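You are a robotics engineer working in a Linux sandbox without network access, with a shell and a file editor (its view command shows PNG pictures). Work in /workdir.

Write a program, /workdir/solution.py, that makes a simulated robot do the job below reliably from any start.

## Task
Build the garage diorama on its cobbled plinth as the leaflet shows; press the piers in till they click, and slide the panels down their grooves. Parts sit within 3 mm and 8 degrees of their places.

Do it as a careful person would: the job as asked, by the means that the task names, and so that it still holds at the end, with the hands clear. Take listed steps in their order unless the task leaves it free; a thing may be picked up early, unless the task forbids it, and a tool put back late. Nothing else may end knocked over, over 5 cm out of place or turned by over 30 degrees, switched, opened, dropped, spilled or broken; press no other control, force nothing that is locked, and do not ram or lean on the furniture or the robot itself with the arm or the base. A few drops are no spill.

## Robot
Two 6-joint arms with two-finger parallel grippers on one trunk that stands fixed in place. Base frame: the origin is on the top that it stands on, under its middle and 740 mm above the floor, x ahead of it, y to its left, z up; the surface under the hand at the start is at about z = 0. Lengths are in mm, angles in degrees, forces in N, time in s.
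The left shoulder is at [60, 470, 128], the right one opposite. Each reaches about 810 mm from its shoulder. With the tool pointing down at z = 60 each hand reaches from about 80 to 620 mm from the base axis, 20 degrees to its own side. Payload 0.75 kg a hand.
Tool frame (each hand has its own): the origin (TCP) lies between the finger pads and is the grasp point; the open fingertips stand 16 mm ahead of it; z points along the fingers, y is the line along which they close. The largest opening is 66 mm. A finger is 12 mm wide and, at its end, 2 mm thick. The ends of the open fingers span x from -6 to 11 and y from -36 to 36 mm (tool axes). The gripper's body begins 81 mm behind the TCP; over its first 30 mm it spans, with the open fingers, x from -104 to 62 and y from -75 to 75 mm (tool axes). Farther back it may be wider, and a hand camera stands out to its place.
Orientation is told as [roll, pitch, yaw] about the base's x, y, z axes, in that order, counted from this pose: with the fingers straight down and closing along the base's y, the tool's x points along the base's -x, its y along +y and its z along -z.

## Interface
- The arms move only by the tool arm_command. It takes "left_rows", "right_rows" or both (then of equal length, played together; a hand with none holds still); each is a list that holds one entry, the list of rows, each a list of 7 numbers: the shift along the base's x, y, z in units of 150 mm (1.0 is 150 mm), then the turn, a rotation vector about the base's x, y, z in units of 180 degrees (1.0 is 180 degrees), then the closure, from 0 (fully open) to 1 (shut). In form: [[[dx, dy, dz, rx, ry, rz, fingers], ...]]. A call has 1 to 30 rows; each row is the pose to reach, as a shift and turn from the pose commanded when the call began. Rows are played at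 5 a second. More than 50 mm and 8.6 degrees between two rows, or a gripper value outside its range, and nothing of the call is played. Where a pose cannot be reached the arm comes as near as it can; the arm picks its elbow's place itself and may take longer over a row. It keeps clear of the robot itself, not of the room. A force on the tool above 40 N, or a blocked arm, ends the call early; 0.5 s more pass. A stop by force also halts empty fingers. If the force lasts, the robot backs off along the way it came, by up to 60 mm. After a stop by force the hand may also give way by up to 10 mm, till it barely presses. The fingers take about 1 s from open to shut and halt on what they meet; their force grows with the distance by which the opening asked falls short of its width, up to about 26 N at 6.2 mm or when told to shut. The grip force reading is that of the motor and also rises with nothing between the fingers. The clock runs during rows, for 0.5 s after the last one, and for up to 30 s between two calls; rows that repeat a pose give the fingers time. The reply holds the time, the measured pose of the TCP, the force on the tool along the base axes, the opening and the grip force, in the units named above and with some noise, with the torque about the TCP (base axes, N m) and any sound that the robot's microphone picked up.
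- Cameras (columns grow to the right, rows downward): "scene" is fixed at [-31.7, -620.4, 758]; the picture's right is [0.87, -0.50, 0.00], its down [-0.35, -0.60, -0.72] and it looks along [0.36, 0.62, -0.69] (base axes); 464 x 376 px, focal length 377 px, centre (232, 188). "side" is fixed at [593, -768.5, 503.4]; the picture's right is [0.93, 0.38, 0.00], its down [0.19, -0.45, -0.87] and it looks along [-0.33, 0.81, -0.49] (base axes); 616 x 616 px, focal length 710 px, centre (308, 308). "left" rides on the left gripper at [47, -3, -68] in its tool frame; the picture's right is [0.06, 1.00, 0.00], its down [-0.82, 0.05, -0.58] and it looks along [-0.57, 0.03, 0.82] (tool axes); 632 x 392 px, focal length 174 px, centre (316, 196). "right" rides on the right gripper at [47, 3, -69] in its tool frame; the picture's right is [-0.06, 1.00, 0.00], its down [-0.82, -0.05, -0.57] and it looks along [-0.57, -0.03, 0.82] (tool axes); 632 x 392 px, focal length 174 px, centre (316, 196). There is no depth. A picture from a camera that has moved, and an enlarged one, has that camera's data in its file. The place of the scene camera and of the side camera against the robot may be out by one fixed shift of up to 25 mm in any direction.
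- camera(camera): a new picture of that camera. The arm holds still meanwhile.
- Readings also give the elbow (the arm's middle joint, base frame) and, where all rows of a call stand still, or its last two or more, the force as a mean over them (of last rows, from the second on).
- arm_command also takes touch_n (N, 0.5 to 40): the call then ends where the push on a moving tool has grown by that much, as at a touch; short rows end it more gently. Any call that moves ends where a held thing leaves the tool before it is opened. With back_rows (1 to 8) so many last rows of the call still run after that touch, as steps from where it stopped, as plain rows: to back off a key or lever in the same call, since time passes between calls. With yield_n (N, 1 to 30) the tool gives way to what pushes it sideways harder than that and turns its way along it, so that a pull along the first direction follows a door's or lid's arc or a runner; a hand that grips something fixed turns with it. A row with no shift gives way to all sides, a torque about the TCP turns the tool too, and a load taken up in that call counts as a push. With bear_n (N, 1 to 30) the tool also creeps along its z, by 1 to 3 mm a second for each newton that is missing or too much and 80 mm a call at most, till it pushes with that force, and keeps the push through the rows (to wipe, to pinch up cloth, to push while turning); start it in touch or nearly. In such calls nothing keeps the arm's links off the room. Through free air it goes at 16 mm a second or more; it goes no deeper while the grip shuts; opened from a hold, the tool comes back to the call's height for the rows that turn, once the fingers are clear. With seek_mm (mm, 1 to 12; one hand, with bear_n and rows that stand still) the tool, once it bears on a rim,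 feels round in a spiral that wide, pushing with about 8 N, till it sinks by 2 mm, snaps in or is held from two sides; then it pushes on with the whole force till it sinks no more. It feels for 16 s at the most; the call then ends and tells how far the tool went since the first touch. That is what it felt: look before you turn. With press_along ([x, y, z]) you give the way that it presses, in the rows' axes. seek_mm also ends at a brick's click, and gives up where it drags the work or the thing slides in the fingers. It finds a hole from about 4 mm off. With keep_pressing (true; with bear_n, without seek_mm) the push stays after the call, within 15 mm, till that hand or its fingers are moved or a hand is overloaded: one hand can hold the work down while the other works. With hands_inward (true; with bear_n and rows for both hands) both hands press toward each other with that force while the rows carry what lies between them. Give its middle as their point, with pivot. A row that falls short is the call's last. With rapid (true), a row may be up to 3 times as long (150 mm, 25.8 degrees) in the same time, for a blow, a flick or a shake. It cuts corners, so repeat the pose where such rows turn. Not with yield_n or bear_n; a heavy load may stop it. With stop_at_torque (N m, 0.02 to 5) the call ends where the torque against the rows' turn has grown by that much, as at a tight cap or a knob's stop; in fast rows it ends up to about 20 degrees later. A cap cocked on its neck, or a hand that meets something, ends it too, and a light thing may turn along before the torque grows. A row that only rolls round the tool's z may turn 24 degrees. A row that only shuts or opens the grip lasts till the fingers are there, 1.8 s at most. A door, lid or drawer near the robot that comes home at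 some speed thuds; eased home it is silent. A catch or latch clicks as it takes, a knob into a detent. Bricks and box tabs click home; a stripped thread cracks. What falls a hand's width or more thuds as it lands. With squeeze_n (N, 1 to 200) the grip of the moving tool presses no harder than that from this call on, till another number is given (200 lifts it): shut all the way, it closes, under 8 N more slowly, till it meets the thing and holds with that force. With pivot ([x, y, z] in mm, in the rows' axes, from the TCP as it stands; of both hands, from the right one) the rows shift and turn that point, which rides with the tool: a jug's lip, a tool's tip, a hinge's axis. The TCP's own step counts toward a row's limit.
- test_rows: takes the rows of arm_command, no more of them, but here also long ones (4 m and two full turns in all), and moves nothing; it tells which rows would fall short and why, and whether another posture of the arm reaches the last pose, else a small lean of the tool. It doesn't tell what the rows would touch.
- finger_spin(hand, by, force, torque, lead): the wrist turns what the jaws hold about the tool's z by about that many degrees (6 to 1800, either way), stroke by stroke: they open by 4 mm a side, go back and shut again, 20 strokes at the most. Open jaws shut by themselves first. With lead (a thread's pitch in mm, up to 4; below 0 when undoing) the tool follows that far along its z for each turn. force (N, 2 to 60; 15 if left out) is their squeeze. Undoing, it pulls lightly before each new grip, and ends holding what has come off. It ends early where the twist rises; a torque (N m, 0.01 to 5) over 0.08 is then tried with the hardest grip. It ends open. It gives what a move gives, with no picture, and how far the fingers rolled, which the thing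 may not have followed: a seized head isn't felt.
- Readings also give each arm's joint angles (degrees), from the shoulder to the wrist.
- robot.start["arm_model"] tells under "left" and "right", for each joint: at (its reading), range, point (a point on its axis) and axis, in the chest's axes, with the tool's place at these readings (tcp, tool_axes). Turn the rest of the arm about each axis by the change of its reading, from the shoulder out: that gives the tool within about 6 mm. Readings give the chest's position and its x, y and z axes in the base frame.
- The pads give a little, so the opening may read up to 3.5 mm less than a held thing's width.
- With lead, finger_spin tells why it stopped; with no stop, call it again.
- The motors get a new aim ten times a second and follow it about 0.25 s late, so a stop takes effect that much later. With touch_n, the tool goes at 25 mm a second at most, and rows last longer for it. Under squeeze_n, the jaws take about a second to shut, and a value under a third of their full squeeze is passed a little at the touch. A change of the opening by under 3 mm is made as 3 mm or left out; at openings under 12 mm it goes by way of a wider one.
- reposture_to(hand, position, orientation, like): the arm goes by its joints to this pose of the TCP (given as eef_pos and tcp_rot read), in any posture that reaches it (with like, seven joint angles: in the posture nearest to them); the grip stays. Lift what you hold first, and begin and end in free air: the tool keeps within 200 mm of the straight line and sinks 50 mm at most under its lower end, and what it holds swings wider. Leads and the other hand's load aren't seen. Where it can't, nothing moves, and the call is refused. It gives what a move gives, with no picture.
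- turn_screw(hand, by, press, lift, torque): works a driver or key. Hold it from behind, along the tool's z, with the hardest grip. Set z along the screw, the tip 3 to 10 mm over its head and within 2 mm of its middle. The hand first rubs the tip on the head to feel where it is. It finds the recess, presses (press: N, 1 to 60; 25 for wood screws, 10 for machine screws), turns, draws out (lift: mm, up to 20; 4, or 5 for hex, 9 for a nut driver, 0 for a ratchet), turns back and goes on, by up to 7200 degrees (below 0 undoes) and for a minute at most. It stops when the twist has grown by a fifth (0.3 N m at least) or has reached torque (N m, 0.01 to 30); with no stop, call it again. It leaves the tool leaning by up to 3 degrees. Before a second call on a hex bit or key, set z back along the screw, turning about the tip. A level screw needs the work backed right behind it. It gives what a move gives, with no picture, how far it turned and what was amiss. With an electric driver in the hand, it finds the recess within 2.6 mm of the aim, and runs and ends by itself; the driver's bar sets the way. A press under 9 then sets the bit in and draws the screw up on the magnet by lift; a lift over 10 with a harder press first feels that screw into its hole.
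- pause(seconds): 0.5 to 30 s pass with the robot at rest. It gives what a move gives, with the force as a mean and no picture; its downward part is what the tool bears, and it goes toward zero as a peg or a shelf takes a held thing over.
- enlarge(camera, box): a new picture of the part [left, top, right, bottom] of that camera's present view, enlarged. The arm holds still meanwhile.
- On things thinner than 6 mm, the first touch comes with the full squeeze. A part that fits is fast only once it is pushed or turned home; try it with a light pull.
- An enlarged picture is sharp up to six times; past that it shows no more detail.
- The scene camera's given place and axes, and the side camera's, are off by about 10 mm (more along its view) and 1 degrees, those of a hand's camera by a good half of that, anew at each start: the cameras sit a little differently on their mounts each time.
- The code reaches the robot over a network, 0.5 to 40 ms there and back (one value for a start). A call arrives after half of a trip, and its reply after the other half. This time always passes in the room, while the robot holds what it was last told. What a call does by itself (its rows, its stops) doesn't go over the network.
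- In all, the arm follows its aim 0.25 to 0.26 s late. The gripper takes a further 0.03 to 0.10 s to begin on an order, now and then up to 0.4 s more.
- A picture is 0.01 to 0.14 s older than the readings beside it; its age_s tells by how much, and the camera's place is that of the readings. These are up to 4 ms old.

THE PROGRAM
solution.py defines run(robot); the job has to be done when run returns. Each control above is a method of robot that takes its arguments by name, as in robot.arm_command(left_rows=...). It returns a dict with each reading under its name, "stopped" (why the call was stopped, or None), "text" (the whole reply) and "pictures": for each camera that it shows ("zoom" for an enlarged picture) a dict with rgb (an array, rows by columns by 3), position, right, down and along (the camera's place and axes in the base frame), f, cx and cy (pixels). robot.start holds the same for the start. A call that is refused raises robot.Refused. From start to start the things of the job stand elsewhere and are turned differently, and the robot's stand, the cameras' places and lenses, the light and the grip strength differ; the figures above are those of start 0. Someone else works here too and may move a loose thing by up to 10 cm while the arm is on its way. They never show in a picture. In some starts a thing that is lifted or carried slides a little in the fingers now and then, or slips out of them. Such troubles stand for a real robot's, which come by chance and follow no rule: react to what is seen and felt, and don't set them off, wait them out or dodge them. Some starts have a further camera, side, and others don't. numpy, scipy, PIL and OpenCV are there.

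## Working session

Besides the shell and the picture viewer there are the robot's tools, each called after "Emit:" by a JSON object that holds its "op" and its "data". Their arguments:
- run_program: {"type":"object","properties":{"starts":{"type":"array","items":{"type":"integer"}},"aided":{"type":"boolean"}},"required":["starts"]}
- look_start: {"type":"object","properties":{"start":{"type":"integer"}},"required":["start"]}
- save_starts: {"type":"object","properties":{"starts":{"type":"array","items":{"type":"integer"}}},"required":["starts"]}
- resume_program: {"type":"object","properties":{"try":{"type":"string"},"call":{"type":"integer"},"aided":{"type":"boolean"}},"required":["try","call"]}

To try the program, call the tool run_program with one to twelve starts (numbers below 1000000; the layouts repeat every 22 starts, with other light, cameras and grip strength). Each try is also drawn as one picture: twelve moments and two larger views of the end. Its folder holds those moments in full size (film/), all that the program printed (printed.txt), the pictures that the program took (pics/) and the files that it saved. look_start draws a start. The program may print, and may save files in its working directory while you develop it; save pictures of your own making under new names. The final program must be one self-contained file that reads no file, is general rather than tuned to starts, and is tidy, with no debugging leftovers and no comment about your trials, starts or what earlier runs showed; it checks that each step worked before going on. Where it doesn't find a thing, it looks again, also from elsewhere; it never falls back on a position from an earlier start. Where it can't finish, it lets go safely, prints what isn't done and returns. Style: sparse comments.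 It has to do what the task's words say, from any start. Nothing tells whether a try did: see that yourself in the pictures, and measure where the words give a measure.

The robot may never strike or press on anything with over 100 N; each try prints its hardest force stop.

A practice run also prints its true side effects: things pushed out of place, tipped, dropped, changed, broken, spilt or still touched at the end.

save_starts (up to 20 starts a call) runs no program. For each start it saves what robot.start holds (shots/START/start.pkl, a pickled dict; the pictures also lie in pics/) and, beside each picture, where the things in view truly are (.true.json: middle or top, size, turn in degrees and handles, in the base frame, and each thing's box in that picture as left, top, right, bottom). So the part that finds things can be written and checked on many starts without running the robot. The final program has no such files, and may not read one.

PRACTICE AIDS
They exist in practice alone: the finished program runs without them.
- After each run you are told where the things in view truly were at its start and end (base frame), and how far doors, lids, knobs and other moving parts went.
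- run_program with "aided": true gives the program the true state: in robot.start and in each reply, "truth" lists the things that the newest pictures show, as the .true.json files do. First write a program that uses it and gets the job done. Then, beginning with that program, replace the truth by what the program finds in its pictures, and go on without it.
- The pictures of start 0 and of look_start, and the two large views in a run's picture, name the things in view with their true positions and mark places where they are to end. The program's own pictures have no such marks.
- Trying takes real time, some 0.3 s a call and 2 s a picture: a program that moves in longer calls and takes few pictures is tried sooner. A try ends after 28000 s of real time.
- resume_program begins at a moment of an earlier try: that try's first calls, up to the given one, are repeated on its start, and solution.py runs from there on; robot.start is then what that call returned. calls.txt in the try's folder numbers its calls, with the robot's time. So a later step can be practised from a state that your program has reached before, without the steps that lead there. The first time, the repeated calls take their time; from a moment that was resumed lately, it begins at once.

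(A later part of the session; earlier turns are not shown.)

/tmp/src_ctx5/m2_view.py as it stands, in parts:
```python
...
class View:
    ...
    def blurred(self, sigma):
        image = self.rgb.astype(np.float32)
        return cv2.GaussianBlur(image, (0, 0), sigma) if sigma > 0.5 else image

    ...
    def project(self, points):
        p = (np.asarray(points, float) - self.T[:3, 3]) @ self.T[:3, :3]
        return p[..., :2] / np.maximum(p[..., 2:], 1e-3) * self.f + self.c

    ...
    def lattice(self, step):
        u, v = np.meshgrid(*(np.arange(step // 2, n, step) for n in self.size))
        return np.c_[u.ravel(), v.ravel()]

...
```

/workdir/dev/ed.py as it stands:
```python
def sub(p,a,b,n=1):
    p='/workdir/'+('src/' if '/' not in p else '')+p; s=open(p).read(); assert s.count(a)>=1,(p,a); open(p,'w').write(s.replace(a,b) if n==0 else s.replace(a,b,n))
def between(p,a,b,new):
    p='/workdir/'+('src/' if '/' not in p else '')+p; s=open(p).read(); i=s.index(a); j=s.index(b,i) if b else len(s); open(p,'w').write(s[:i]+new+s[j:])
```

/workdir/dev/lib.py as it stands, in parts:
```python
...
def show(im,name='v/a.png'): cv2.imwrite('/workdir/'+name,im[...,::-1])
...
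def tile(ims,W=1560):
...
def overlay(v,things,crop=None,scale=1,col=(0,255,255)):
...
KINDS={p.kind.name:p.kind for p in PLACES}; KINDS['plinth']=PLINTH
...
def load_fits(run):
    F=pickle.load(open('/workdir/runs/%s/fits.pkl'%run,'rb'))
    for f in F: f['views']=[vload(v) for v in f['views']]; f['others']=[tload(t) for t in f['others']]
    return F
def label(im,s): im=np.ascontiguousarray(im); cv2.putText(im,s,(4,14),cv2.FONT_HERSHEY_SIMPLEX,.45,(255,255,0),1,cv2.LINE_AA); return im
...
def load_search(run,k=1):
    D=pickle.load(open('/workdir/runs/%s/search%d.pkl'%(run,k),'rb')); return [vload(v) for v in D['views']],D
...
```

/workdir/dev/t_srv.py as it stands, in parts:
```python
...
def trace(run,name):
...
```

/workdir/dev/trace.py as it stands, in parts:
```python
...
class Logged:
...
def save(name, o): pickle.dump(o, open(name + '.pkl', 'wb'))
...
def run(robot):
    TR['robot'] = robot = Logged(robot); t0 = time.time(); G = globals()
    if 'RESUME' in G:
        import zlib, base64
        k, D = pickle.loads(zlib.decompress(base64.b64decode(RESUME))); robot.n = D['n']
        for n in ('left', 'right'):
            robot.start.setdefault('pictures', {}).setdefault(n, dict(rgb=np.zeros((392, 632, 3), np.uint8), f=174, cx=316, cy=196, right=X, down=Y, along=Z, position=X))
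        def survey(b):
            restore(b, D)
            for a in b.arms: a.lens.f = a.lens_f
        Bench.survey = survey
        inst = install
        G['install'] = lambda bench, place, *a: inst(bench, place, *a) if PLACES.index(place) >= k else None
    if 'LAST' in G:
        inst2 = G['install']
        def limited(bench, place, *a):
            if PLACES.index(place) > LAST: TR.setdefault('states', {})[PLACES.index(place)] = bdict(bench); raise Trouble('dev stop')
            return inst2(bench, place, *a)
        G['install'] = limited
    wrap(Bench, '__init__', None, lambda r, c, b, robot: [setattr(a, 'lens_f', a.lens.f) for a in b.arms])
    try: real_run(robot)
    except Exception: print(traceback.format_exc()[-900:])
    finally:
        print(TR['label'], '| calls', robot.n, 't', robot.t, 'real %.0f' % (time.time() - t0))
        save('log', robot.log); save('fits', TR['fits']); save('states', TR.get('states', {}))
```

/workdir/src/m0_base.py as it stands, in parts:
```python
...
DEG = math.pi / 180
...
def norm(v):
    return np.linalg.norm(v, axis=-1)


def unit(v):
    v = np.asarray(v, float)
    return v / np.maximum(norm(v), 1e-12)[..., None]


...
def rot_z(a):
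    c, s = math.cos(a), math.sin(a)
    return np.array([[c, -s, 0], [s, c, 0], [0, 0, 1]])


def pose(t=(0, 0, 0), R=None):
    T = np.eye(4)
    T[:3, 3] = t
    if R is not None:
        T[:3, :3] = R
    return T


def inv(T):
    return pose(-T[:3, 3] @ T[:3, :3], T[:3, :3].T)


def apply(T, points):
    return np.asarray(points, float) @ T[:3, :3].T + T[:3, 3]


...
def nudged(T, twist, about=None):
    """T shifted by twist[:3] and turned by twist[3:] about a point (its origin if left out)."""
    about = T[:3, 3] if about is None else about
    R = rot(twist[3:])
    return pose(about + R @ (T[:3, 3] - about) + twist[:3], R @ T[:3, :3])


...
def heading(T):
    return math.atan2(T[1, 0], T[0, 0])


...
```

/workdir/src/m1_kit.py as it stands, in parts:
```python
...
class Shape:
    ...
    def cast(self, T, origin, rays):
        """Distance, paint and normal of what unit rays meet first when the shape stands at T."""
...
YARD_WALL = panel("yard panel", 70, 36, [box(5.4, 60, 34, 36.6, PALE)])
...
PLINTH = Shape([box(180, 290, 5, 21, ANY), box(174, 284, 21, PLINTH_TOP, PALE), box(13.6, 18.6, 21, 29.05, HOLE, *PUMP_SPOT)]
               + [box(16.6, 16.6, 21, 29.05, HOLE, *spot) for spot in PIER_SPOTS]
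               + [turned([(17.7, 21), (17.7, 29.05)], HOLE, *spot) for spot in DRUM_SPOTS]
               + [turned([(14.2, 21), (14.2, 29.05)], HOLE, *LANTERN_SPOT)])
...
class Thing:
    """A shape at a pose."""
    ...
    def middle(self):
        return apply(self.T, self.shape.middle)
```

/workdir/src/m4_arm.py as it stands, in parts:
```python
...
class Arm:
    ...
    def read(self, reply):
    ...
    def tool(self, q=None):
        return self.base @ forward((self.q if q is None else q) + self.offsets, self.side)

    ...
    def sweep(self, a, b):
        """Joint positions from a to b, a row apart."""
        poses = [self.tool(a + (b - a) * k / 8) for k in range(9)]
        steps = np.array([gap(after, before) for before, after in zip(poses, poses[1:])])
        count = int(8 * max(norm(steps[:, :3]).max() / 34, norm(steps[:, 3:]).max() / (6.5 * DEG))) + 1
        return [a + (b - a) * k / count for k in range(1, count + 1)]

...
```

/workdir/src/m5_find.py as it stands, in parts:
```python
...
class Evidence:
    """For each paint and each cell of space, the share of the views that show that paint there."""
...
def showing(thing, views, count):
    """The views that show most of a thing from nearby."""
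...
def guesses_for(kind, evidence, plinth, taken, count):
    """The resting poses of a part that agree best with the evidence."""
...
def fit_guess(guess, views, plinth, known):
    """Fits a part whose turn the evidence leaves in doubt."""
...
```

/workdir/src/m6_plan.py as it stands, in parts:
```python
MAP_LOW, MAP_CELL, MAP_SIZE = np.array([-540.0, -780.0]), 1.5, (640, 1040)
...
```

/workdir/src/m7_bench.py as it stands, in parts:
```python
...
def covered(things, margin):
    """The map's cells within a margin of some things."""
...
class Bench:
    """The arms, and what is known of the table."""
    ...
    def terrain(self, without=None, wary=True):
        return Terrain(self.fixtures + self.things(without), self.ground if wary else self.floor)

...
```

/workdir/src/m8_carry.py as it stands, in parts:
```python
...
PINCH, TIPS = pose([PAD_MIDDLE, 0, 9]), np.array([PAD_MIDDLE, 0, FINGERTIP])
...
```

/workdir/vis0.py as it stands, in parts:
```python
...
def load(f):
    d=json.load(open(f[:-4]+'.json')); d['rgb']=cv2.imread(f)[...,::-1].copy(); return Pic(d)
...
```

```bash
cd /workdir && sed -n '40,80p' dev/lib.py | cut -c1-200; cat > dev/t_slip.py <<'E'
exec(open('/workdir/dev/lib.py').read())
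import sys
def grain(view, step):
    image = np.log(view.blurred(step) + 8)
    gy, gx = np.gradient(image, axis=(0, 1))
    xx, yy, xy = ((a * b).sum(2) * step ** 2 for a, b in ((gx, gx), (gy, gy), (gx, gy)))
    return np.dstack([xx - yy, 2 * xy]) / (xx + yy + EPS)[..., None]
EPS=float(os.environ.get('EPS',0.002)) if 'os' in dir() else 0.002
def carries(run):
    F=load_fits(run); out=[]; last=None
    for i,f in enumerate(F):
        if f['who']=='approach': 
            if not out or out[-1]: out.append([])
        elif f['who']=='measure' and f['n']!=last: out[-1].append((i,f)); last=f['n']
    return [c for c in out if c]
def compare(kind,hold,a,b,motions):
    rays=unit(a.rays(a.lattice(3))@a.T[:3,:3].T); eye=a.T[:3,3]
    th=Thing(kind,a.hand.T@hold)
    reach=kind.cast(th.T,eye,rays)[0]; ok=reach<np.inf; rays,reach=rays[ok],reach[ok]
    ok=reach<a.hand.shape.cast(a.hand.T,eye,rays)[0]; P=eye+rays[ok]*reach[ok,None]
    def sample(v,pts,g): return cv2.remap(g,v.project(pts)[None].astype(np.float32),None,cv2.INTER_LINEAR)[0]
    ga,gb=grain(a,0.004*a.f),grain(b,0.004*b.f); P=P[::len(P)//5000+1]
    A=sample(a,P,ga); out=[]
    for m in motions:
        M=b.hand.T@nudged(np.eye(4),np.array(m)*[1,1,1,DEG,DEG,DEG],PINCH[:3,3])@inv(a.hand.T)
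        B=sample(b,apply(M,P),gb); out.append((A*B).sum()/np.sqrt((A*A).sum()*(B*B).sum()))
    return np.array(out)
if __name__=='__main__':
  for run in sys.argv[1:]:
    for c in carries(run):
        i0,f0=c[0]; a=f0['views'][0]; hold=inv(a.hand.T)@f0['T0']; kind=KINDS[f0['name']]
        mo=[(0,0,0,0,0,0),(1,0,0,0,0,0),(0,0,1.5,0,0,0),(3,0,0,0,0,0),(0,0,4,0,0,0),(0,0,0,0,4,0)]
        r=[compare(kind,hold,a,f['views'][0],mo) for i,f in c[1:9]]
        print(i0,f0['name'][:11].ljust(11),' '.join('%.2f'%x[0] for x in r),'|',(r[0][1:]/r[0][0]).round(2))
E
python3 dev/t_slip.py 026_start113 026_start117 026_start118
```

```text
        h=max(i.shape[0] for i in r); R=np.hstack([np.pad(i,((0,h-i.shape[0]),(0,0),(0,0)),constant_values=255) for i in r]); out.append(R)
    w=max(o.shape[1] for o in out)
    return np.vstack([np.pad(o,((0,0),(0,w-o.shape[1]),(0,0)),constant_values=255) for o in out])
def prect(v,T,O,U,V,*a,**k): return rect(v,apply(T,O),T[:3,:3]@np.array(U,float),T[:3,:3]@np.array(V,float),*a,**k)
def overlay(v,things,crop=None,scale=1,col=(0,255,255)):
    im=v.rgb.copy(); o=np.zeros(2)
    if crop is not None:
        uv=v.project(apply(crop.T,crop.shape.corners)); m=.12*(uv.max(0)-uv.min(0)).max()+4
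        lo=np.clip(uv.min(0)-m,0,v.size-2).astype(int); hi=np.clip(uv.max(0)+m,lo+2,v.size).astype(int); im=im[lo[1]:hi[1],lo[0]:hi[0]]; o=lo
        if scale>20: scale=scale/max(im.shape[:2])
    im=cv2.resize(im,None,fx=scale,fy=scale,interpolation=cv2.INTER_CUBIC)
    for t in things:
        P=apply(t.T,t.shape.marks[:,0]); d=P-v.T[:3,3]; r=norm(d); ok=t.shape.cast(t.T,v.T[:3,3],d/r[:,None])[0]>r-.4
        ok&=((P-v.T[:3,3])@v.T[:3,2]>5)
        for p in ((v.project(P[ok])-o+.5)*scale-.5): 
            if abs(p).max()<1e4: cv2.circle(im,(int(p[0]*16),int(p[1]*16)),12,col,-1,cv2.LINE_AA,4)
    return im
KINDS={p.kind.name:p.kind for p in PLACES}; KINDS['plinth']=PLINTH
def vload(d):
    d=dict(d); d['rgb']=cv2.imdecode(d['rgb'],1); v=obj(View,d); return fix(v,v.tool)
def tload(t): return Thing(KINDS[t[0]],t[1])
def load_fits(run):
    F=pickle.load(open('/workdir/runs/%s/fits.pkl'%run,'rb'))
    for f in F: f['views']=[vload(v) for v in f['views']]; f['others']=[tload(t) for t in f['others']]
    return F
def label(im,s): im=np.ascontiguousarray(im); cv2.putText(im,s,(4,14),cv2.FONT_HERSHEY_SIMPLEX,.45,(255,255,0),1,cv2.LINE_AA); return im
U6=np.array([1,1,1,57.3,57.3,57.3])
def load_search(run,k=1):
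    D=pickle.load(open('/workdir/runs/%s/search%d.pkl'%(run,k),'rb')); return [vload(v) for v in D['views']],D
def scores(v,thing,others,scale=1):
    points,normal,paints,weight=outline(thing,v,others); uv=v.project(points)
    slope,score=edge_profiles(v,uv,normal,paints,.8); s=score[:,12:19].max(1)
    im=cv2.resize(v.rgb,None,fx=scale,fy=scale,interpolation=cv2.INTER_CUBIC)
    for p,a,w in zip((uv+.5)*scale,s,weight): cv2.circle(im,(int(p[0]),int(p[1])),3 if w>.5 else 1,(int(255*(1-min(1,a/.7))),int(255*min(1,a/.7)),0),-1)
    return im
1 tall pier   0.86 0.84 | [0.79 0.84 0.66 0.72 0.78]
10 tall pier   0.82 0.81 | [0.71 0.77 0.47 0.62 0.74]
21 tall pier   0.87 0.89 0.83 | [0.72 0.78 0.51 0.6  0.71]
31 tall pier   0.86 0.84 | [0.68 0.73 0.45 0.58 0.72]
41 short pier  0.73 | [0.62 0.64 0.46 0.24 0.74]
48 short pier  0.59 0.59 | [0.48 0.61 0.12 0.07 0.75]
70 short pier  0.75 0.64 | [0.77 0.9  0.55 0.71 0.93]
81 long window 0.73 0.74 | [0.71 0.84 0.36 0.51 0.47]
90 door panel  0.62 0.63 | [0.86 0.93 0.61 0.67 0.62]
99 short windo 0.71 0.74 | [0.84 0.84 0.56 0.67 0.66]
108 short windo 0.67 0.65 | [0.84 0.99 0.54 0.7  0.7 ]
117 yard panel  0.70 | [0.73 0.95 0.49 0.68 0.74]
123 yard panel  0.73 0.77 0.75 | [0.67 0.87 0.38 0.6  0.62]
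135 yard panel  0.68 | [0.67 0.94 0.41 0.6  0.67]
141 yard panel  0.78 0.76 | [0.6  0.87 0.38 0.59 0.6 ]
152 roof        0.75 0.74 | [0.7  0.71 0.37 0.44 0.49]
162 chimney     0.76 | [0.73 0.8  0.46 0.48 0.91]
169 chimney     0.61 0.61 0.45 | [0.81 0.89 0.61 0.68 0.98]
184 drum        0.69 0.55 | [0.64 0.73 0.24 0.4  0.96]
203 drum        0.80 0.77 | [0.71 0.81 0.32 0.49 0.9 ]
212 pump        0.74 0.70 | [0.6  0.63 0.48 0.39 0.73]
221 lantern     0.67 0.63 0.66 0.68 0.68 0.67 0.68 0.70 | [0.93 0.93 0.82 0.89 0.88]
1 tall pier   0.83 0.79 | [0.76 0.86 0.66 0.77 0.76]
10 tall pier   0.85 0.80 | [0.69 0.76 0.6  0.61 0.71]
19 tall pier   0.86 0.80 | [0.72 0.81 0.61 0.68 0.72]
28 tall pier   0.85 0.83 | [0.66 0.74 0.49 0.61 0.67]
38 short pier  0.75 | [0.69 0.79 0.53 0.47 0.78]
45 short pier  0.55 0.58 | [ 0.55  0.61 -0.08  0.05  0.75]
55 short pier  0.75 | [0.73 0.76 0.56 0.48 0.82]
62 short pier  0.58 0.57 | [ 0.59  0.65 -0.04  0.15  0.78]
73 long window 0.78 0.77 | [0.64 0.87 0.48 0.71 0.53]
84 door panel  0.75 0.76 0.78 | [0.77 0.91 0.47 0.75 0.72]
94 short windo 0.75 0.73 | [0.81 0.88 0.57 0.69 0.7 ]
103 short windo 0.78 0.78 | [0.76 0.91 0.68 0.78 0.82]
112 yard panel  0.45 | [0.89 1.   0.63 1.01 0.77]
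1 tall pier   0.81 0.75 | [0.7  0.79 0.62 0.67 0.76]
10 tall pier   0.45 0.45 | [1.46 1.42 0.82 1.16 0.79]
21 tall pier   0.82 0.79 | [0.67 0.77 0.57 0.57 0.69]
32 tall pier   0.89 0.89 | [0.6  0.71 0.38 0.56 0.65]
42 short pier  0.66 0.65 0.64 0.65 0.62 0.63 0.64 0.63 | [ 0.49  0.57 -0.    0.04  0.76]
167 short pier  0.32 0.27 | [1.03 0.95 1.26 1.13 0.86]
180 long window 0.72 0.70 | [0.63 0.82 0.41 0.59 0.54]
191 door panel  0.65 0.64 | [0.73 0.93 0.49 0.85 0.72]
204 short windo 0.73 0.73 | [0.81 0.86 0.62 0.68 0.73]
215 short windo 0.71 0.76 | [0.82 0.96 0.61 0.8  0.89]
224 yard panel  0.72 | [0.72 0.99 0.48 0.81 0.71]
232 yard panel  0.64 0.29 0.28 | [0.56 0.77 0.31 0.52 0.63]
244 yard panel  0.62 | [0.69 0.98 0.39 0.89 0.73]
250 yard panel  0.66 0.64 | [0.52 0.79 0.31 0.6  0.57]
261 roof        0.46 | [0.56 0.72 0.34 0.31 0.38]
267 roof        0.30 0.20 | [0.5  0.63 0.26 0.37 0.39]
280 chimney     0.57 0.50 | [0.63 0.6  0.31 0.4  0.89]
290 drum        0.60 0.38 | [0.56 0.69 0.14 0.32 0.88]
309 drum        0.73 0.73 0.73 0.73 0.72 0.71 0.72 0.73 | [0.62 0.7  0.37 0.49 0.89]
370 pump        0.59 0.59 0.53 | [0.59 0.63 0.34 0.34 0.73]
384 lantern     0.41 0.36 | [0.86 0.97 0.6  0.81 0.77]
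```

```bash
cd /workdir && cat > dev/t_slip2.py <<'E'
exec(open('/workdir/dev/t_slip.py').read().split("if __name__")[0])
def slip(kind,hold,a,b):
    eye=a.T[:3,3]; rays=unit(a.rays(a.lattice(3))@a.T[:3,:3].T)
    reach=kind.cast(a.hand.T@hold,eye,rays)[0]; ok=reach<np.inf; rays,reach=rays[ok],reach[ok]
    ok=reach<a.hand.shape.cast(a.hand.T,eye,rays)[0]; P=eye+rays[ok]*reach[ok,None]
    P=apply(inv(a.hand.T@PINCH),np.random.default_rng(0).permutation(P)[:1500])
    def sample(v,g,M):
        c,s=np.cos(M[:,2:]*DEG),np.sin(M[:,2:]*DEG)
        Q=np.stack([c*P[:,0]+s*P[:,2]+M[:,:1],P[:,1]+0*c,c*P[:,2]-s*P[:,0]+M[:,1:2]],-1)
        return cv2.remap(g,v.project(apply(v.hand.T@PINCH,Q)).astype(np.float32),None,cv2.INTER_LINEAR).reshape(len(M),-1)
    best=np.zeros(3); ch=np.random.default_rng(0)
    for blur,scales in ((0.008,(1,0.4)),(0.004,(0.15,0.05))):
        A=unit(sample(a,grain(a,blur*a.f),np.zeros((1,3)))[0]); g=grain(b,blur*b.f)
        for scale in scales:
            M=np.r_[[np.zeros(3),best],best+scale*ch.normal(size=(500,3))*[3,4,8]]
            sc=unit(sample(b,g,M))@A; k=(sc-0.01*norm(M/[3,4,8])).argmax(); best=M[k]
    return best,sc[0],sc[k]
if __name__=='__main__':
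  for run in sys.argv[1:]:
    for c in carries(run):
        i0,f0=c[0]; a=f0['views'][0]; hold=inv(a.hand.T)@f0['T0']; kind=KINDS[f0['name']]; t=time.time()
        r=[slip(kind,hold,a,f['views'][0]) for i,f in c[1:4]]
        if max(x[2]-x[1] for x in r)>0.015: print(i0,f0['name'][:11].ljust(11),' | '.join('%.2f +%.2f %s'%(x[1],x[2]-x[1],x[0].round(1)) for x in r),'%.1fs'%((time.time()-t)/len(r)))
    print()
E
python3 dev/t_slip2.py 026_start113 026_start117 026_start118 025_start0 023_start0
```

```text
70 short pier  0.75 +0.02 [-0.3  0.5 -1.7] | 0.65 +0.02 [-0.3  0.6 -1.3] 0.3s
90 door panel  0.62 +0.02 [0.1 0.3 0.3] | 0.63 +0.00 [-0. -0. -0.] 0.2s
108 short windo 0.67 +0.05 [ 0.2  0.2 -0.9] | 0.65 +0.01 [-0.1  0.1  0.5] 0.1s
184 drum        0.69 +0.02 [-0.2 -0.1  0.6] | 0.55 +0.02 [-0.4  0.  -3. ] 0.3s
212 pump        0.74 +0.01 [ 0.2 -0.4 -0. ] | 0.69 +0.02 [ 0.3 -1.3 -2.5] 0.3s
221 lantern     0.67 +0.02 [-0.1 -0.5  1.3] | 0.63 +0.01 [ 0.1 -0.4  0.4] | 0.66 +0.00 [-0.  -0.2 -0.1] 0.1s

62 short pier  0.57 +0.01 [0.4 0.  2. ] | 0.56 +0.02 [ 0.3 -0.   1.3] 0.3s
112 yard panel  0.45 +0.05 [ 0.4 -1.2  0.3] 0.2s

10 tall pier   0.44 +0.33 [ 0.4  1.3 -1.2] | 0.45 +0.30 [ 0.4  1.3 -1.4] 0.3s
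167 short pier  0.31 +0.24 [ 2.   0.7 -3. ] | 0.28 +0.17 [ 2.6 -1.2 -9.4] 0.2s
180 long window 0.72 +0.02 [-0.  -0.6 -0.1] | 0.70 +0.01 [0.1 0.1 0.2] 0.1s
191 door panel  0.65 +0.01 [-0.9 -1.4 -3.8] | 0.64 +0.03 [-1.7 -3.6 -6.2] 0.1s
215 short windo 0.71 +0.03 [ 0.1 -1.3 -0.2] | 0.76 +0.01 [-0.  -0.2 -0. ] 0.1s
232 yard panel  0.64 +0.00 [0. 0. 0.] | 0.29 +0.29 [1.8 3.6 0. ] | 0.28 +0.25 [ 1.8  3.7 -0.1] 0.2s
267 roof        0.30 +0.03 [ 0.1 -0.   0.1] | 0.22 +0.09 [-0.   0.2 -0.4] 0.3s
370 pump        0.60 +0.00 [ 0.2 -0.2  0.3] | 0.59 +0.00 [ 0.1 -0.   0.2] | 0.54 +0.02 [ 0.1 -0.9 -2.7] 0.3s
384 lantern     0.41 +0.03 [ 1.2 -2.8 -1.3] | 0.36 +0.03 [ 0.4 -0.5 -3. ] 0.1s

1 long window 0.70 +0.06 [-0.3 -0.5 -0.7] | 0.77 +0.00 [-0.  -0.1 -0.2] 0.2s
10 door panel  0.62 +0.09 [-0.7 -0.6 -0.6] | 0.67 +0.09 [ 0.4  0.4 -0.1] 0.1s
17 short windo 0.64 +0.02 [ 0.1 -0.3 -0.1] | 0.73 +0.01 [ 0.  -0.5 -0.3] 0.2s
24 short windo 0.71 +0.02 [0.1 0.2 0.1] | 0.68 +0.01 [0.1 0.2 0.4] 0.2s
37 yard panel  0.62 +0.02 [-0.  -0.7 -0.5] | 0.73 +0.00 [0.  0.4 0.3] | 0.59 +0.03 [ 0.  -0.7 -0.4] 0.1s
47 yard panel  0.66 +0.02 [0.1 0.3 0.5] | 0.59 +0.02 [-0.  -0.5 -0.3] | 0.61 +0.02 [ 0.1 -0.7 -0.3] 0.2s
79 drum        0.70 +0.01 [ 0.  -0.2  0.4] | 0.56 +0.02 [-0.5  0.1 -3.1] 0.3s
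108 pump        0.77 +0.00 [ 0.2 -0.2  0.1] | 0.72 +0.02 [ 0.4 -1.3 -1.9] 0.3s
115 lantern     0.69 +0.01 [ 0.1  0.5 -0.5] | 0.57 +0.05 [ 0.5 -0.2 -3.8] 0.1s

60 long window 0.71 +0.05 [0.2 0.3 0.5] | 0.68 +0.05 [0.3 0.3 0.6] 0.2s
68 door panel  0.74 +0.03 [ 0.  -0.2  0.1] | 0.60 +0.06 [0.6 1.  1.5] 0.1s
84 short windo 0.63 +0.03 [-0.1 -1.  -0.8] | 0.63 +0.01 [-0.  -0.7 -0.1] | 0.61 +0.05 [ 0.1 -0.8  0.3] 0.2s
95 yard panel  0.65 +0.02 [0.  0.2 0.2] 0.1s
101 yard panel  0.64 +0.01 [-0.1 -0.2 -0.1] | 0.62 +0.01 [0.  0.7 0.3] | 0.63 +0.03 [-0.1 -0.7 -0.5] 0.2s
115 yard panel  0.68 +0.01 [ 0.  -0.1 -0. ] | 0.45 +0.20 [-0.1 -0.7  1.8] | 0.41 +0.23 [-0.2 -1.2  1.4] 0.2s
169 drum        0.71 +0.02 [-0.2  0.2  1.6] | 0.25 +0.10 [ 3.4 -3.3 13.8] | 0.14 +0.04 [1.1 0.  3.6] 0.3s
```

```bash
cd /workdir && python3 - <<'E'
exec(open('/workdir/dev/t_slip.py').read().split("if __name__")[0])
C={c[0][0]:c for c in carries('026_start118')}; ims=[]
for k,js in ((267,(0,1)),(384,(0,1)),(309,(0,1)),(42,(0,2)),(290,(0,))):
    f0=C[k][0][1]; hold=inv(f0['views'][0].hand.T)@f0['T0']
    for j in js:
        i,f=C[k][j]; v=f['views'][0]
        ims.append(label(overlay(v,[Thing(KINDS[f['name']],v.hand.T@hold)],scale=0.8),'%d %.2f'%(i,f['fit'])))
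show(tile(ims))
E
```

```text
(no output)
```

View /workdir/v/a.png

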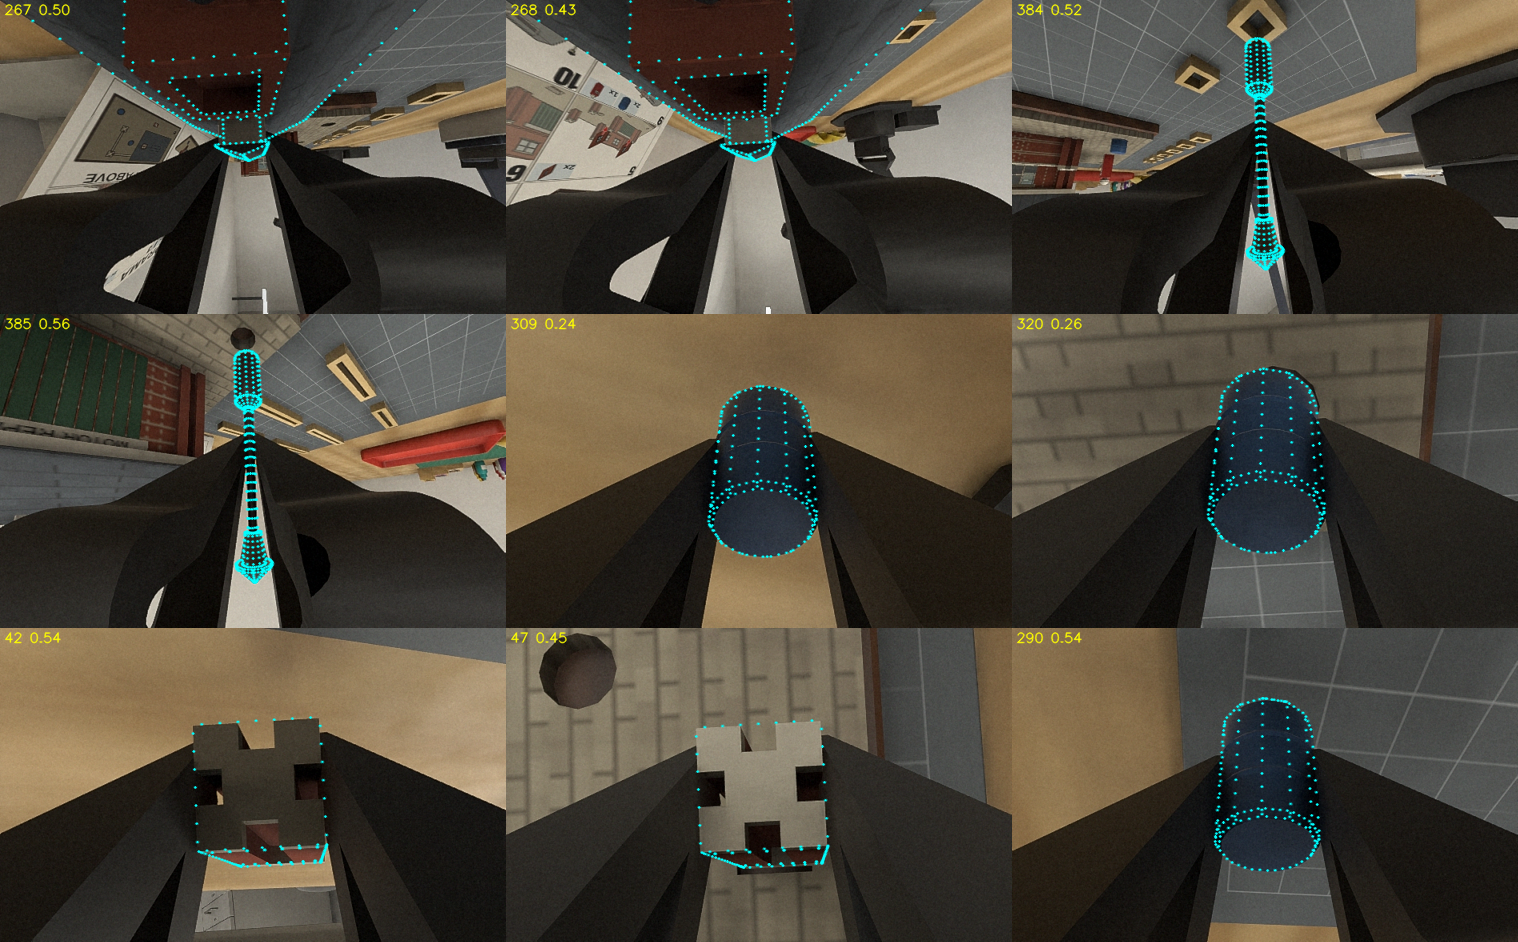

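```bash
cd /workdir && cat > dev/t_slip3.py <<'E'
exec(open('/workdir/dev/t_slip.py').read().split("if __name__")[0])
def feats(view,step,eps):
    image = np.log(view.blurred(step) + 8)
    gy, gx = (g*step for g in np.gradient(image, axis=(0, 1)))
    xx, yy, xy = ((a * b).sum(2) for a, b in ((gx, gx), (gy, gy), (gx, gy)))
    n=(xx+yy+eps)[...,None]
    e=yy[...,None]/n
    return dict(dbl=np.dstack([xx-yy,2*xy])/n, yy=e, yyh=e-cv2.blur(e,(1,int(step*10)|1))[...,None], sgn=gy/np.sqrt(n), both=np.dstack([gy/np.sqrt(n),2*(e-cv2.blur(e,(1,int(step*10)|1))[...,None])]))
skip={('026_start118',10),('026_start118',167),('026_start118',232),('023_start0',115),('023_start0',169)}
R={}
for run in ('026_start113','026_start117','026_start118','025_start0'):
    for c in carries(run):
        i0,f0=c[0]
        if (run,i0) in skip: continue
        a=f0['views'][0]; hold=inv(a.hand.T)@f0['T0']; kind=KINDS[f0['name']]
        eye=a.T[:3,3]; rays=unit(a.rays(a.lattice(3))@a.T[:3,:3].T)
        th=a.hand.T@hold; reach=kind.cast(th,eye,rays)[0]; ok=reach<np.inf; rays,reach=rays[ok],reach[ok]
        ok=reach<a.hand.shape.cast(a.hand.T,eye,rays)[0]; P=eye+rays[ok]*reach[ok,None]
        P=apply(inv(a.hand.T),np.random.default_rng(0).permutation(P)[:2500])
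        for i,f in c[1:3]:
            b=f['views'][0]; down=-b.hand.T[2,:3]
            for blur,eps in ((0.003,0.0005),(0.005,0.0005),(0.005,0.002),(0.008,0.001)):
                Fa,Fb=feats(a,blur*a.f,eps),feats(b,blur*b.f,eps)
                for k in Fa:
                    def S(v,F,d):
                        x=cv2.remap(F[k].astype(np.float32),v.project(apply(v.hand.T,P+d*down))[None].astype(np.float32),None,cv2.INTER_LINEAR)[0].reshape(len(P),-1); return unit((x-x.mean(0)).ravel())
                    A=S(a,Fa,0); s=np.array([A@S(b,Fb,d) for d in (0,-1.5,-2,-3,-4,-6,1.5,2,3,4,6)])
                    R.setdefault((blur,eps,k),[]).append((s[0],s[0]-s[2],s[0]-s[4],s[0]-s[1:].max(),f0['name']))
for k,r in R.items():
    x=np.array([q[:4] for q in r]); w=np.argsort(x[:,3])[:3]
    print(k,'id',np.percentile(x[:,0],[0,10,50]),'2mm',np.percentile(x[:,1],[0,10,50]),'4mm',np.percentile(x[:,2],[0,10,50]),'worst',np.percentile(x[:,3],[0,10]),[r[j][4][:6] for j in w])
E
python3 dev/t_slip3.py
```

```text
(0.003, 0.0005, 'dbl') id [0.13 0.41 0.63] 2mm [0.   0.07 0.23] 4mm [0.08 0.17 0.31] worst [-0.02  0.04] ['yard p', 'door p', 'door p']
(0.003, 0.0005, 'yy') id [0.18 0.47 0.72] 2mm [-0.03  0.11  0.39] 4mm [-0.04  0.21  0.47] worst [-0.07  0.05] ['lanter', 'lanter', 'lanter']
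(0.003, 0.0005, 'yyh') id [-0.04  0.2   0.49] 2mm [-0.07  0.12  0.53] 4mm [-0.02  0.18  0.43] worst [-0.15  0.06] ['lanter', 'door p', 'lanter']
(0.003, 0.0005, 'sgn') id [0.09 0.31 0.53] 2mm [-0.02  0.07  0.4 ] 4mm [-0.05  0.18  0.48] worst [-0.11  0.03] ['short ', 'short ', 'door p']
(0.003, 0.0005, 'both') id [0.08 0.31 0.52] 2mm [0.02 0.12 0.49] 4mm [0.06 0.19 0.48] worst [-0.05  0.06] ['door p', 'lanter', 'short ']
(0.005, 0.0005, 'dbl') id [0.2  0.48 0.67] 2mm [0.02 0.07 0.23] 4mm [0.09 0.15 0.34] worst [-0.01  0.02] ['door p', 'chimne', 'short ']
(0.005, 0.0005, 'yy') id [0.26 0.5  0.74] 2mm [0.01 0.09 0.36] 4mm [0.06 0.2  0.46] worst [-0.04  0.03] ['door p', 'lanter', 'short ']
(0.005, 0.0005, 'yyh') id [0.06 0.28 0.55] 2mm [0.02 0.16 0.62] 4mm [0.03 0.21 0.56] worst [-0.13  0.05] ['door p', 'short ', 'door p']
(0.005, 0.0005, 'sgn') id [0.15 0.37 0.64] 2mm [-0.07  0.07  0.37] 4mm [-0.01  0.22  0.55] worst [-0.07  0.  ] ['short ', 'door p', 'short ']
(0.005, 0.0005, 'both') id [0.14 0.39 0.62] 2mm [-0.    0.11  0.53] 4mm [0.05 0.26 0.58] worst [-0.06  0.05] ['door p', 'door p', 'short ']
(0.005, 0.002, 'dbl') id [0.25 0.53 0.71] 2mm [0.02 0.08 0.26] 4mm [0.1  0.18 0.37] worst [-0.01  0.02] ['door p', 'short ', 'yard p']
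(0.005, 0.002, 'yy') id [0.31 0.59 0.8 ] 2mm [-0.04  0.12  0.47] 4mm [0.03 0.27 0.54] worst [-0.08  0.03] ['lanter', 'door p', 'lanter']
(0.005, 0.002, 'yyh') id [0.04 0.4  0.66] 2mm [0.02 0.24 0.78] 4mm [0.08 0.27 0.66] worst [-0.13  0.08] ['door p', 'short ', 'lanter']
(0.005, 0.002, 'sgn') id [0.1  0.38 0.69] 2mm [-0.08  0.07  0.42] 4mm [-0.04  0.26  0.61] worst [-0.11 -0.  ] ['short ', 'door p', 'short ']
(0.005, 0.002, 'both') id [0.16 0.43 0.69] 2mm [0.02 0.13 0.65] 4mm [0.07 0.29 0.67] worst [-0.07  0.06] ['door p', 'short ', 'door p']
(0.008, 0.001, 'dbl') id [0.35 0.45 0.69] 2mm [0.02 0.07 0.21] 4mm [0.05 0.19 0.35] worst [-0.01  0.02] ['short ', 'short ', 'chimne']
(0.008, 0.001, 'yy') id [0.29 0.52 0.79] 2mm [0.01 0.08 0.28] 4mm [0.08 0.21 0.45] worst [-0.01  0.02] ['door p', 'chimne', 'short ']
(0.008, 0.001, 'yyh') id [0.13 0.44 0.68] 2mm [0.01 0.21 0.7 ] 4mm [0.1  0.33 0.75] worst [-0.07  0.07] ['door p', 'door p', 'short ']
(0.008, 0.001, 'sgn') id [0.09 0.45 0.74] 2mm [-0.08  0.07  0.3 ] 4mm [-0.02  0.22  0.58] worst [-0.1  -0.01] ['short ', 'short ', 'short ']
(0.008, 0.001, 'both') id [0.25 0.43 0.72] 2mm [0.02 0.14 0.45] 4mm [0.07 0.28 0.67] worst [-0.05  0.04] ['door p', 'chimne', 'short ']
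```

Emit:
{"op": "save_starts", "data": {"starts": [111]}}

```text
shots/111: start.pkl, pics/000_scene.true.json, pics/000_right.true.json, pics/000_left.true.json, pics/000_side.true.json
```

```bash
cd /workdir && ls runs/026_start111/pics | head -8; ls runs/026_start111/pics | wc -l; cat runs/026_start111/pics/$(ls runs/026_start111/pics | grep json | sed -n 8p) | head -c 600; echo; ls runs/026_start113/pics | tail -4; du -sh runs; df -h . | tail -1
```

```text
000_left.json
000_left.png
000_right.json
000_right.png
000_scene.json
000_scene.png
000_side.json
000_side.png
90
{"position": [359.1, 244.2, 277.8], "right": [0.8503, -0.4981, -0.1702], "down": [-0.3342, -0.7607, 0.5565], "along": [-0.4066, -0.4162, -0.8133], "f": 173.5, "cx": 316.0, "cy": 196.0, "age_s": 0.1}
940_zoom.json
940_zoom.png
941_right.json
941_right.png
2.9G	runs
/dev/vda        252G  4.5G   77G   6% /
```

```bash
cd /workdir && cat > dev/replay.py <<'E'
# replay a run's replies to its own (or the present) program: from replay import *; R=Replay(run)
import pickle,glob,json,os,cv2,numpy as np
class Diverged(BaseException): pass
class Replay:
    class Refused(Exception): pass
    def __init__(s,run):
        d='/workdir/runs/'+run; s.log=pickle.load(open(d+'/log.pkl','rb')); s.k=0
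        fs=sorted(glob.glob(d+'/pics/*.png'),key=lambda f:int(os.path.basename(f).split('_')[0]))
        s.pics=[f for f in fs if not os.path.basename(f).startswith('000')]
        if os.path.exists(d+'/start.pkl'): s.start=pickle.load(open(d+'/start.pkl','rb'))
        else: s.start=pickle.load(open('/workdir/shots/%s/start.pkl'%run.split('start')[1],'rb'))
        s.start['pictures']={n:s.pic(d+'/pics/000_%s.png'%n) for n in ('left','right')}
    def pic(s,f): return dict(json.load(open(f[:-3]+'json')),rgb=cv2.imread(f)[...,::-1].copy())
    def __getattr__(s,name):
        def call(**k):
            if s.k>=len(s.log) or s.log[s.k]['name']!=name: raise Diverged(s.k,name)
            r=dict(s.log[s.k]['reply']); s.k+=1
            if name in ('camera','enlarge'): r['pictures']={k['camera'] if name=='camera' else 'zoom':s.pic(s.pics.pop(0))}
            return r
        return call
E
python3 - <<'E'
exec(open('/workdir/dev/ed.py').read())
sub('dev/trace.py',"t0 = time.time(); G = globals()","t0 = time.time(); G = globals(); save('start', {k: v for k, v in robot.start.items() if k != 'pictures'})")
E
cat > /tmp/a.py <<'E'
exec(open('/workdir/dev/lib.py').read()); exec(open('/workdir/dev/replay.py').read())
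R=Replay('026_start111'); b=Bench(R); tr=travel
def travel(arm,q,terrain):
    try: tr(arm,q,terrain)
    except Trouble:
        print(R.k,arm.name,arm.tool()[:3,3],arm.tool(q)[:3,3],arm.q/DEG,q/DEG)
        im=cv2.applyColorMap(np.clip(terrain.levels[0].reshape(MAP_SIZE),0,255).astype(np.uint8),cv2.COLORMAP_JET)[...,::-1].copy()
        for p in arm.sweep(arm.q,q):
            c=((arm.tool(p)[:2,3]-MAP_LOW)/MAP_CELL).astype(int); cv2.circle(im,(c[1],c[0]),3,(255,255,255),-1); print(arm.tool(p)[:3,3].round(),end='')
        show(im[::-1,::-1]); raise
try: b.survey()
except Trouble as e: print(e)
E
python3 /tmp/a.py
```

```text
94 right [-380.77 -326.27  189.89] [-185.  -65.  150.] [134.94 -25.11 124.8  -15.17  99.14 137.99] [ 82.5   25.24  72.05 -17.54  99.53 130.02]
[-383. -307.  195.][-383. -286.  198.][-380. -264.  200.][-375. -242.  202.][-368. -220.  201.][-358. -198.  200.][-345. -176.  198.][-329. -156.  194.][-311. -136.  190.][-290. -118.  184.][-267. -101.  177.][-242.  -87.  169.][-214.  -74.  160.][-185.  -65.  150.]the right arm finds no free way
```

View /workdir/v/a.png

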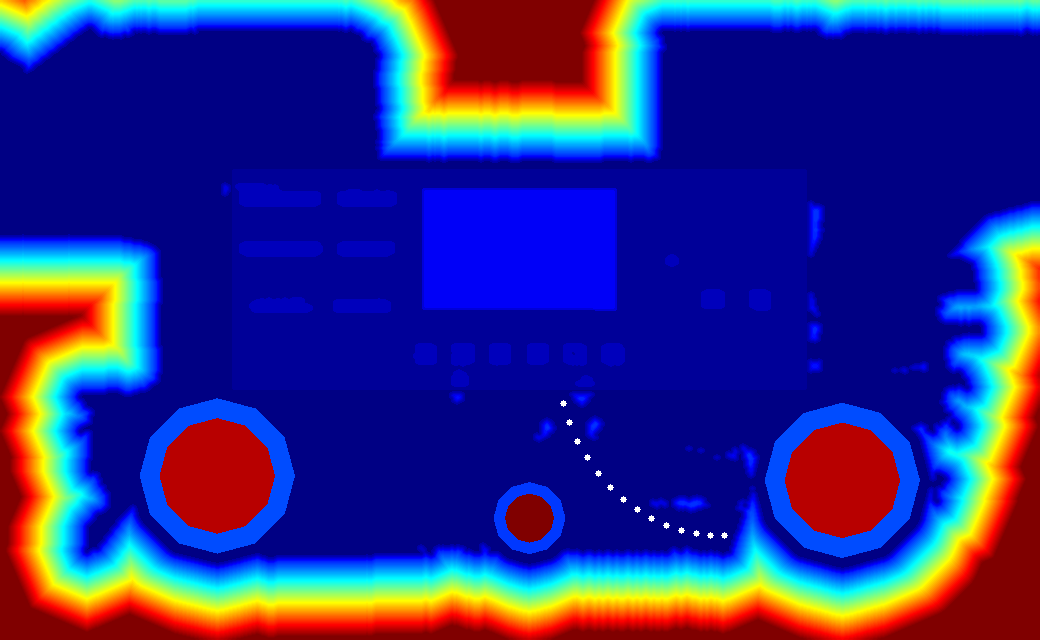

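```bash
cd /workdir && for r in 113 117 118; do echo $r; awk '/searched/{c++} c==1' runs/026_start$r/trace.txt | sed -n '1,19p' | cut -c13-110 | awk 'NR==1 || $NF<0.47'; done; python3 - <<'E'
exec(open('/workdir/dev/lib.py').read())
V,D=load_search('026_start117'); 
th=Thing(YARD_WALL,pose([-40,355,5],rot_z(0))); pl=Thing(PLINTH,D['bench']['plinth'])
ims=[]
for v in showing(th,V,4): ims.append(overlay(v,[],crop=th,scale=380))
E_=Evidence(V)
for g in guesses_for(YARD_WALL,E_,pl,covered([],3),14):
    p=fit_guess(g,showing(g,V,4),pl,[]); print(g.middle.round(),round(heading(g.T)/DEG),'ev %.2f fit %.2f'%(g.evidence,p.fit))
show(tile(ims))
E
```

```text
113
searched [-380. -520.  260.  520.] 58 views; missing []
      door panel [ 45.1 356.1  38.8] up [0. 0. 1.] yaw 0 fit 0.40
      short window panel [ 45.1 228.4  38.7] up [0.01 0.   1.  ] yaw 0 fit 0.45
      long window panel [120.5 355.7  38.9] up [-0.01  0.01  1.  ] yaw 0 fit 0.38
      yard panel [-39.7 355.2  24. ] up [-0.  0.  1.] yaw -0 fit 0.35
      yard panel [-39.8 235.   24.1] up [0. 0. 1.] yaw -0 fit 0.34
117
searched [-380. -520.  260.  520.] 42 views; missing []
      door panel [ 45.6 355.3  38.4] up [-0.01  0.    1.  ] yaw 0 fit 0.44
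      short window panel [120.4 228.3  38.4] up [-0. -0.  1.] yaw 180 fit 0.45
      short window panel [ 45.1 228.1  38.6] up [ 0.01 -0.    1.  ] yaw 0 fit 0.44
      yard panel [-39.6 235.2  23.5] up [-0.01 -0.    1.  ] yaw 0 fit 0.42
      long window panel [119.7 355.5  38.5] up [0.01 0.   1.  ] yaw -0 fit 0.41
      yard panel [-40.3 112.5  20.3] up [0.1  0.02 0.99] yaw -3 fit 0.26
118
searched [-380. -520.  260.  520.] 42 views; missing []
      door panel [ 45.6 355.1  39.1] up [-0.01 -0.    1.  ] yaw 0 fit 0.44
      short window panel [ 45.7 228.5  38.6] up [-0.01 -0.    1.  ] yaw -0 fit 0.46
      short window panel [120.1 228.5  38.5] up [-0.  0.  1.] yaw 0 fit 0.45
      yard panel [-39.6 355.1  23.6] up [ 0. -0.  1.] yaw 0 fit 0.42
      yard panel [-40.  235.6  23.8] up [ 0.02 -0.    1.  ] yaw 0 fit 0.41
      long window panel [120.2 355.3  38.7] up [0.01 0.   1.  ] yaw -0 fit 0.41
[-38. 236.  23.] 0 ev 0.24 fit 0.42
[-149. -367.   23.] 172 ev 0.22 fit 0.09
[-227.   17.   18.] 52 ev 0.22 fit 0.14
[-44. 110.  23.] 0 ev 0.20 fit 0.26
[-41. 344.  23.] 172 ev 0.18 fit 0.25
[-41. 215.  23.] 172 ev 0.18 fit 0.18
[-38. 257.  23.] 0 ev 0.18 fit 0.25
[ -29. -298.   23.] 15 ev 0.18 fit 0.06
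[-155. -388.   23.] 165 ev 0.17 fit 0.12
[-11. 146.  23.] 90 ev 0.16 fit 0.21
[-125.  101.   23.] 23 ev 0.15 fit 0.07
```

View /workdir/v/a.png

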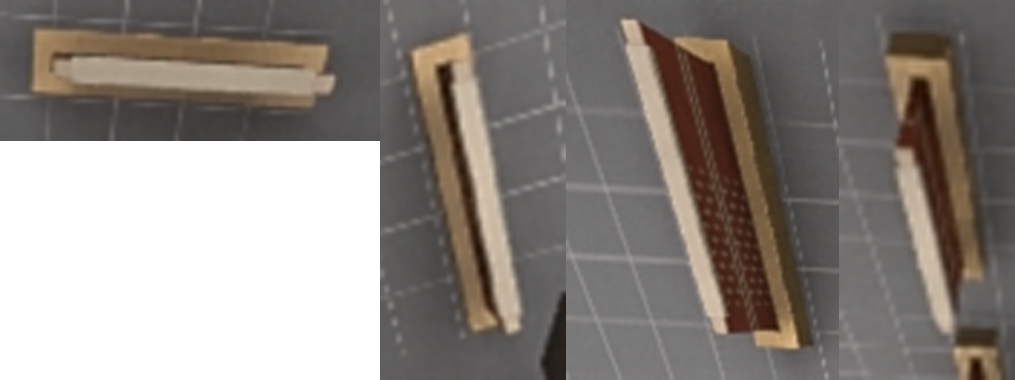

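```bash
cd /workdir && cat dev/truth.py dev/t_find.py | cut -c1-220; ls runs/*/search1.pkl runs/*/survey.pkl | tr '\n' ' '
```

```text
# truth (mat frame) of the loose things from shots
import json,glob
KN={'long window panel':LONG_WINDOW,'garage door panel':DOOR,'short window panel':SHORT_WINDOW,'low yard panel':YARD_WALL,'slate roof':ROOF,'brick chimney':CHIMNEY,'petrol dispenser':PUMP,'street lantern post':LANTERN,'b
def truth(s):
    seen={}
    for f in glob.glob('/workdir/shots/%d/pics/*.true.json'%s):
        J=json.load(open(f))
        for t in (J if isinstance(J,list) else J.get('things',[])):
            if t['name'] in KN and t.get('centre'): seen[(t['name'],tuple(round(x) for x in t['centre']))]=t
    out=[]
    for t in seen.values():
        k=KN[t['name']]; m=np.array(t['centre'])-[355,15,0]; R=rot_z((t['yaw']+90)*DEG)
        th=Thing(k,pose(m-R@k.middle,R)); th.down=t['tilt']>20; th.raw=t; out.append(th)
    return out
exec(open('/workdir/dev/lib.py').read()); exec(open('/workdir/dev/truth.py').read())
import sys
KIT=[TALL_PIER]*4+[SHORT_PIER]*2+[DOOR,LONG_WINDOW,SHORT_WINDOW,SHORT_WINDOW,YARD_WALL,YARD_WALL,ROOF,CHIMNEY,DRUM,DRUM,PUMP,LANTERN]
for run in sys.argv[1:]:
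    s=int(run.split('start')[1]); arms,views=load_survey('runs/'+run); T=truth(s); t0=time.time()
    E=Evidence(views); t1=time.time(); pl=find_plinth(E,views); found,riv=find_parts(KIT,E,views,pl)
    print(run,'t',round(t1-t0,1),round(time.time()-t1,1),'plinth',pl.T[:3,3],round(heading(pl.T)/DEG,2),round(pl.fit,2),'n',len(found))
    ok=[]
    for f in found:
        m=[t for t in T if t.shape is f.shape and norm(t.middle-f.middle)<(8 if t.down else 2.5)]
        if m: ok.append('%s %.2f/%.2f'%(f.shape.name[:7],f.fit,f.evidence))
        else: print('    ??',f.shape.name,f.middle,f.T[:3,2],'%.2f/%.2f'%(f.fit,f.evidence))
    print('   ',' '.join(ok))
    print('    missed',[(t.shape.name,t.middle.round()) for t in T if not any(f.shape is t.shape and norm(t.middle-f.middle)<8 for f in found)])
    print('    losers',' '.join('%s%s%.2f/%.2f'%(f.shape.name[:7],f.middle.round().astype(int),f.fit,f.evidence) for f in sorted([r for r in riv if r not in found],key=lambda t:-t.fit-.3*t.evidence)[:4]))
runs/010_start2/survey.pkl runs/010_start9/survey.pkl runs/011_start2/survey.pkl runs/011_start9/survey.pkl runs/018_start0/survey.pkl runs/018_start1/survey.pkl runs/018_start3/survey.pkl runs/018_start4/survey.pkl runs/018_start5/survey.pkl runs/018_start6/survey.pkl runs/018_start7/survey.pkl runs/018_start8/survey.pkl runs/020_start0/search1.pkl runs/021_start0/search1.pkl runs/023_start0/search1.pkl runs/023_start1/search1.pkl runs/023_start3/search1.pkl runs/026_start113/search1.pkl runs/026_start117/search1.pkl runs/026_start118/search1.pkl 
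```

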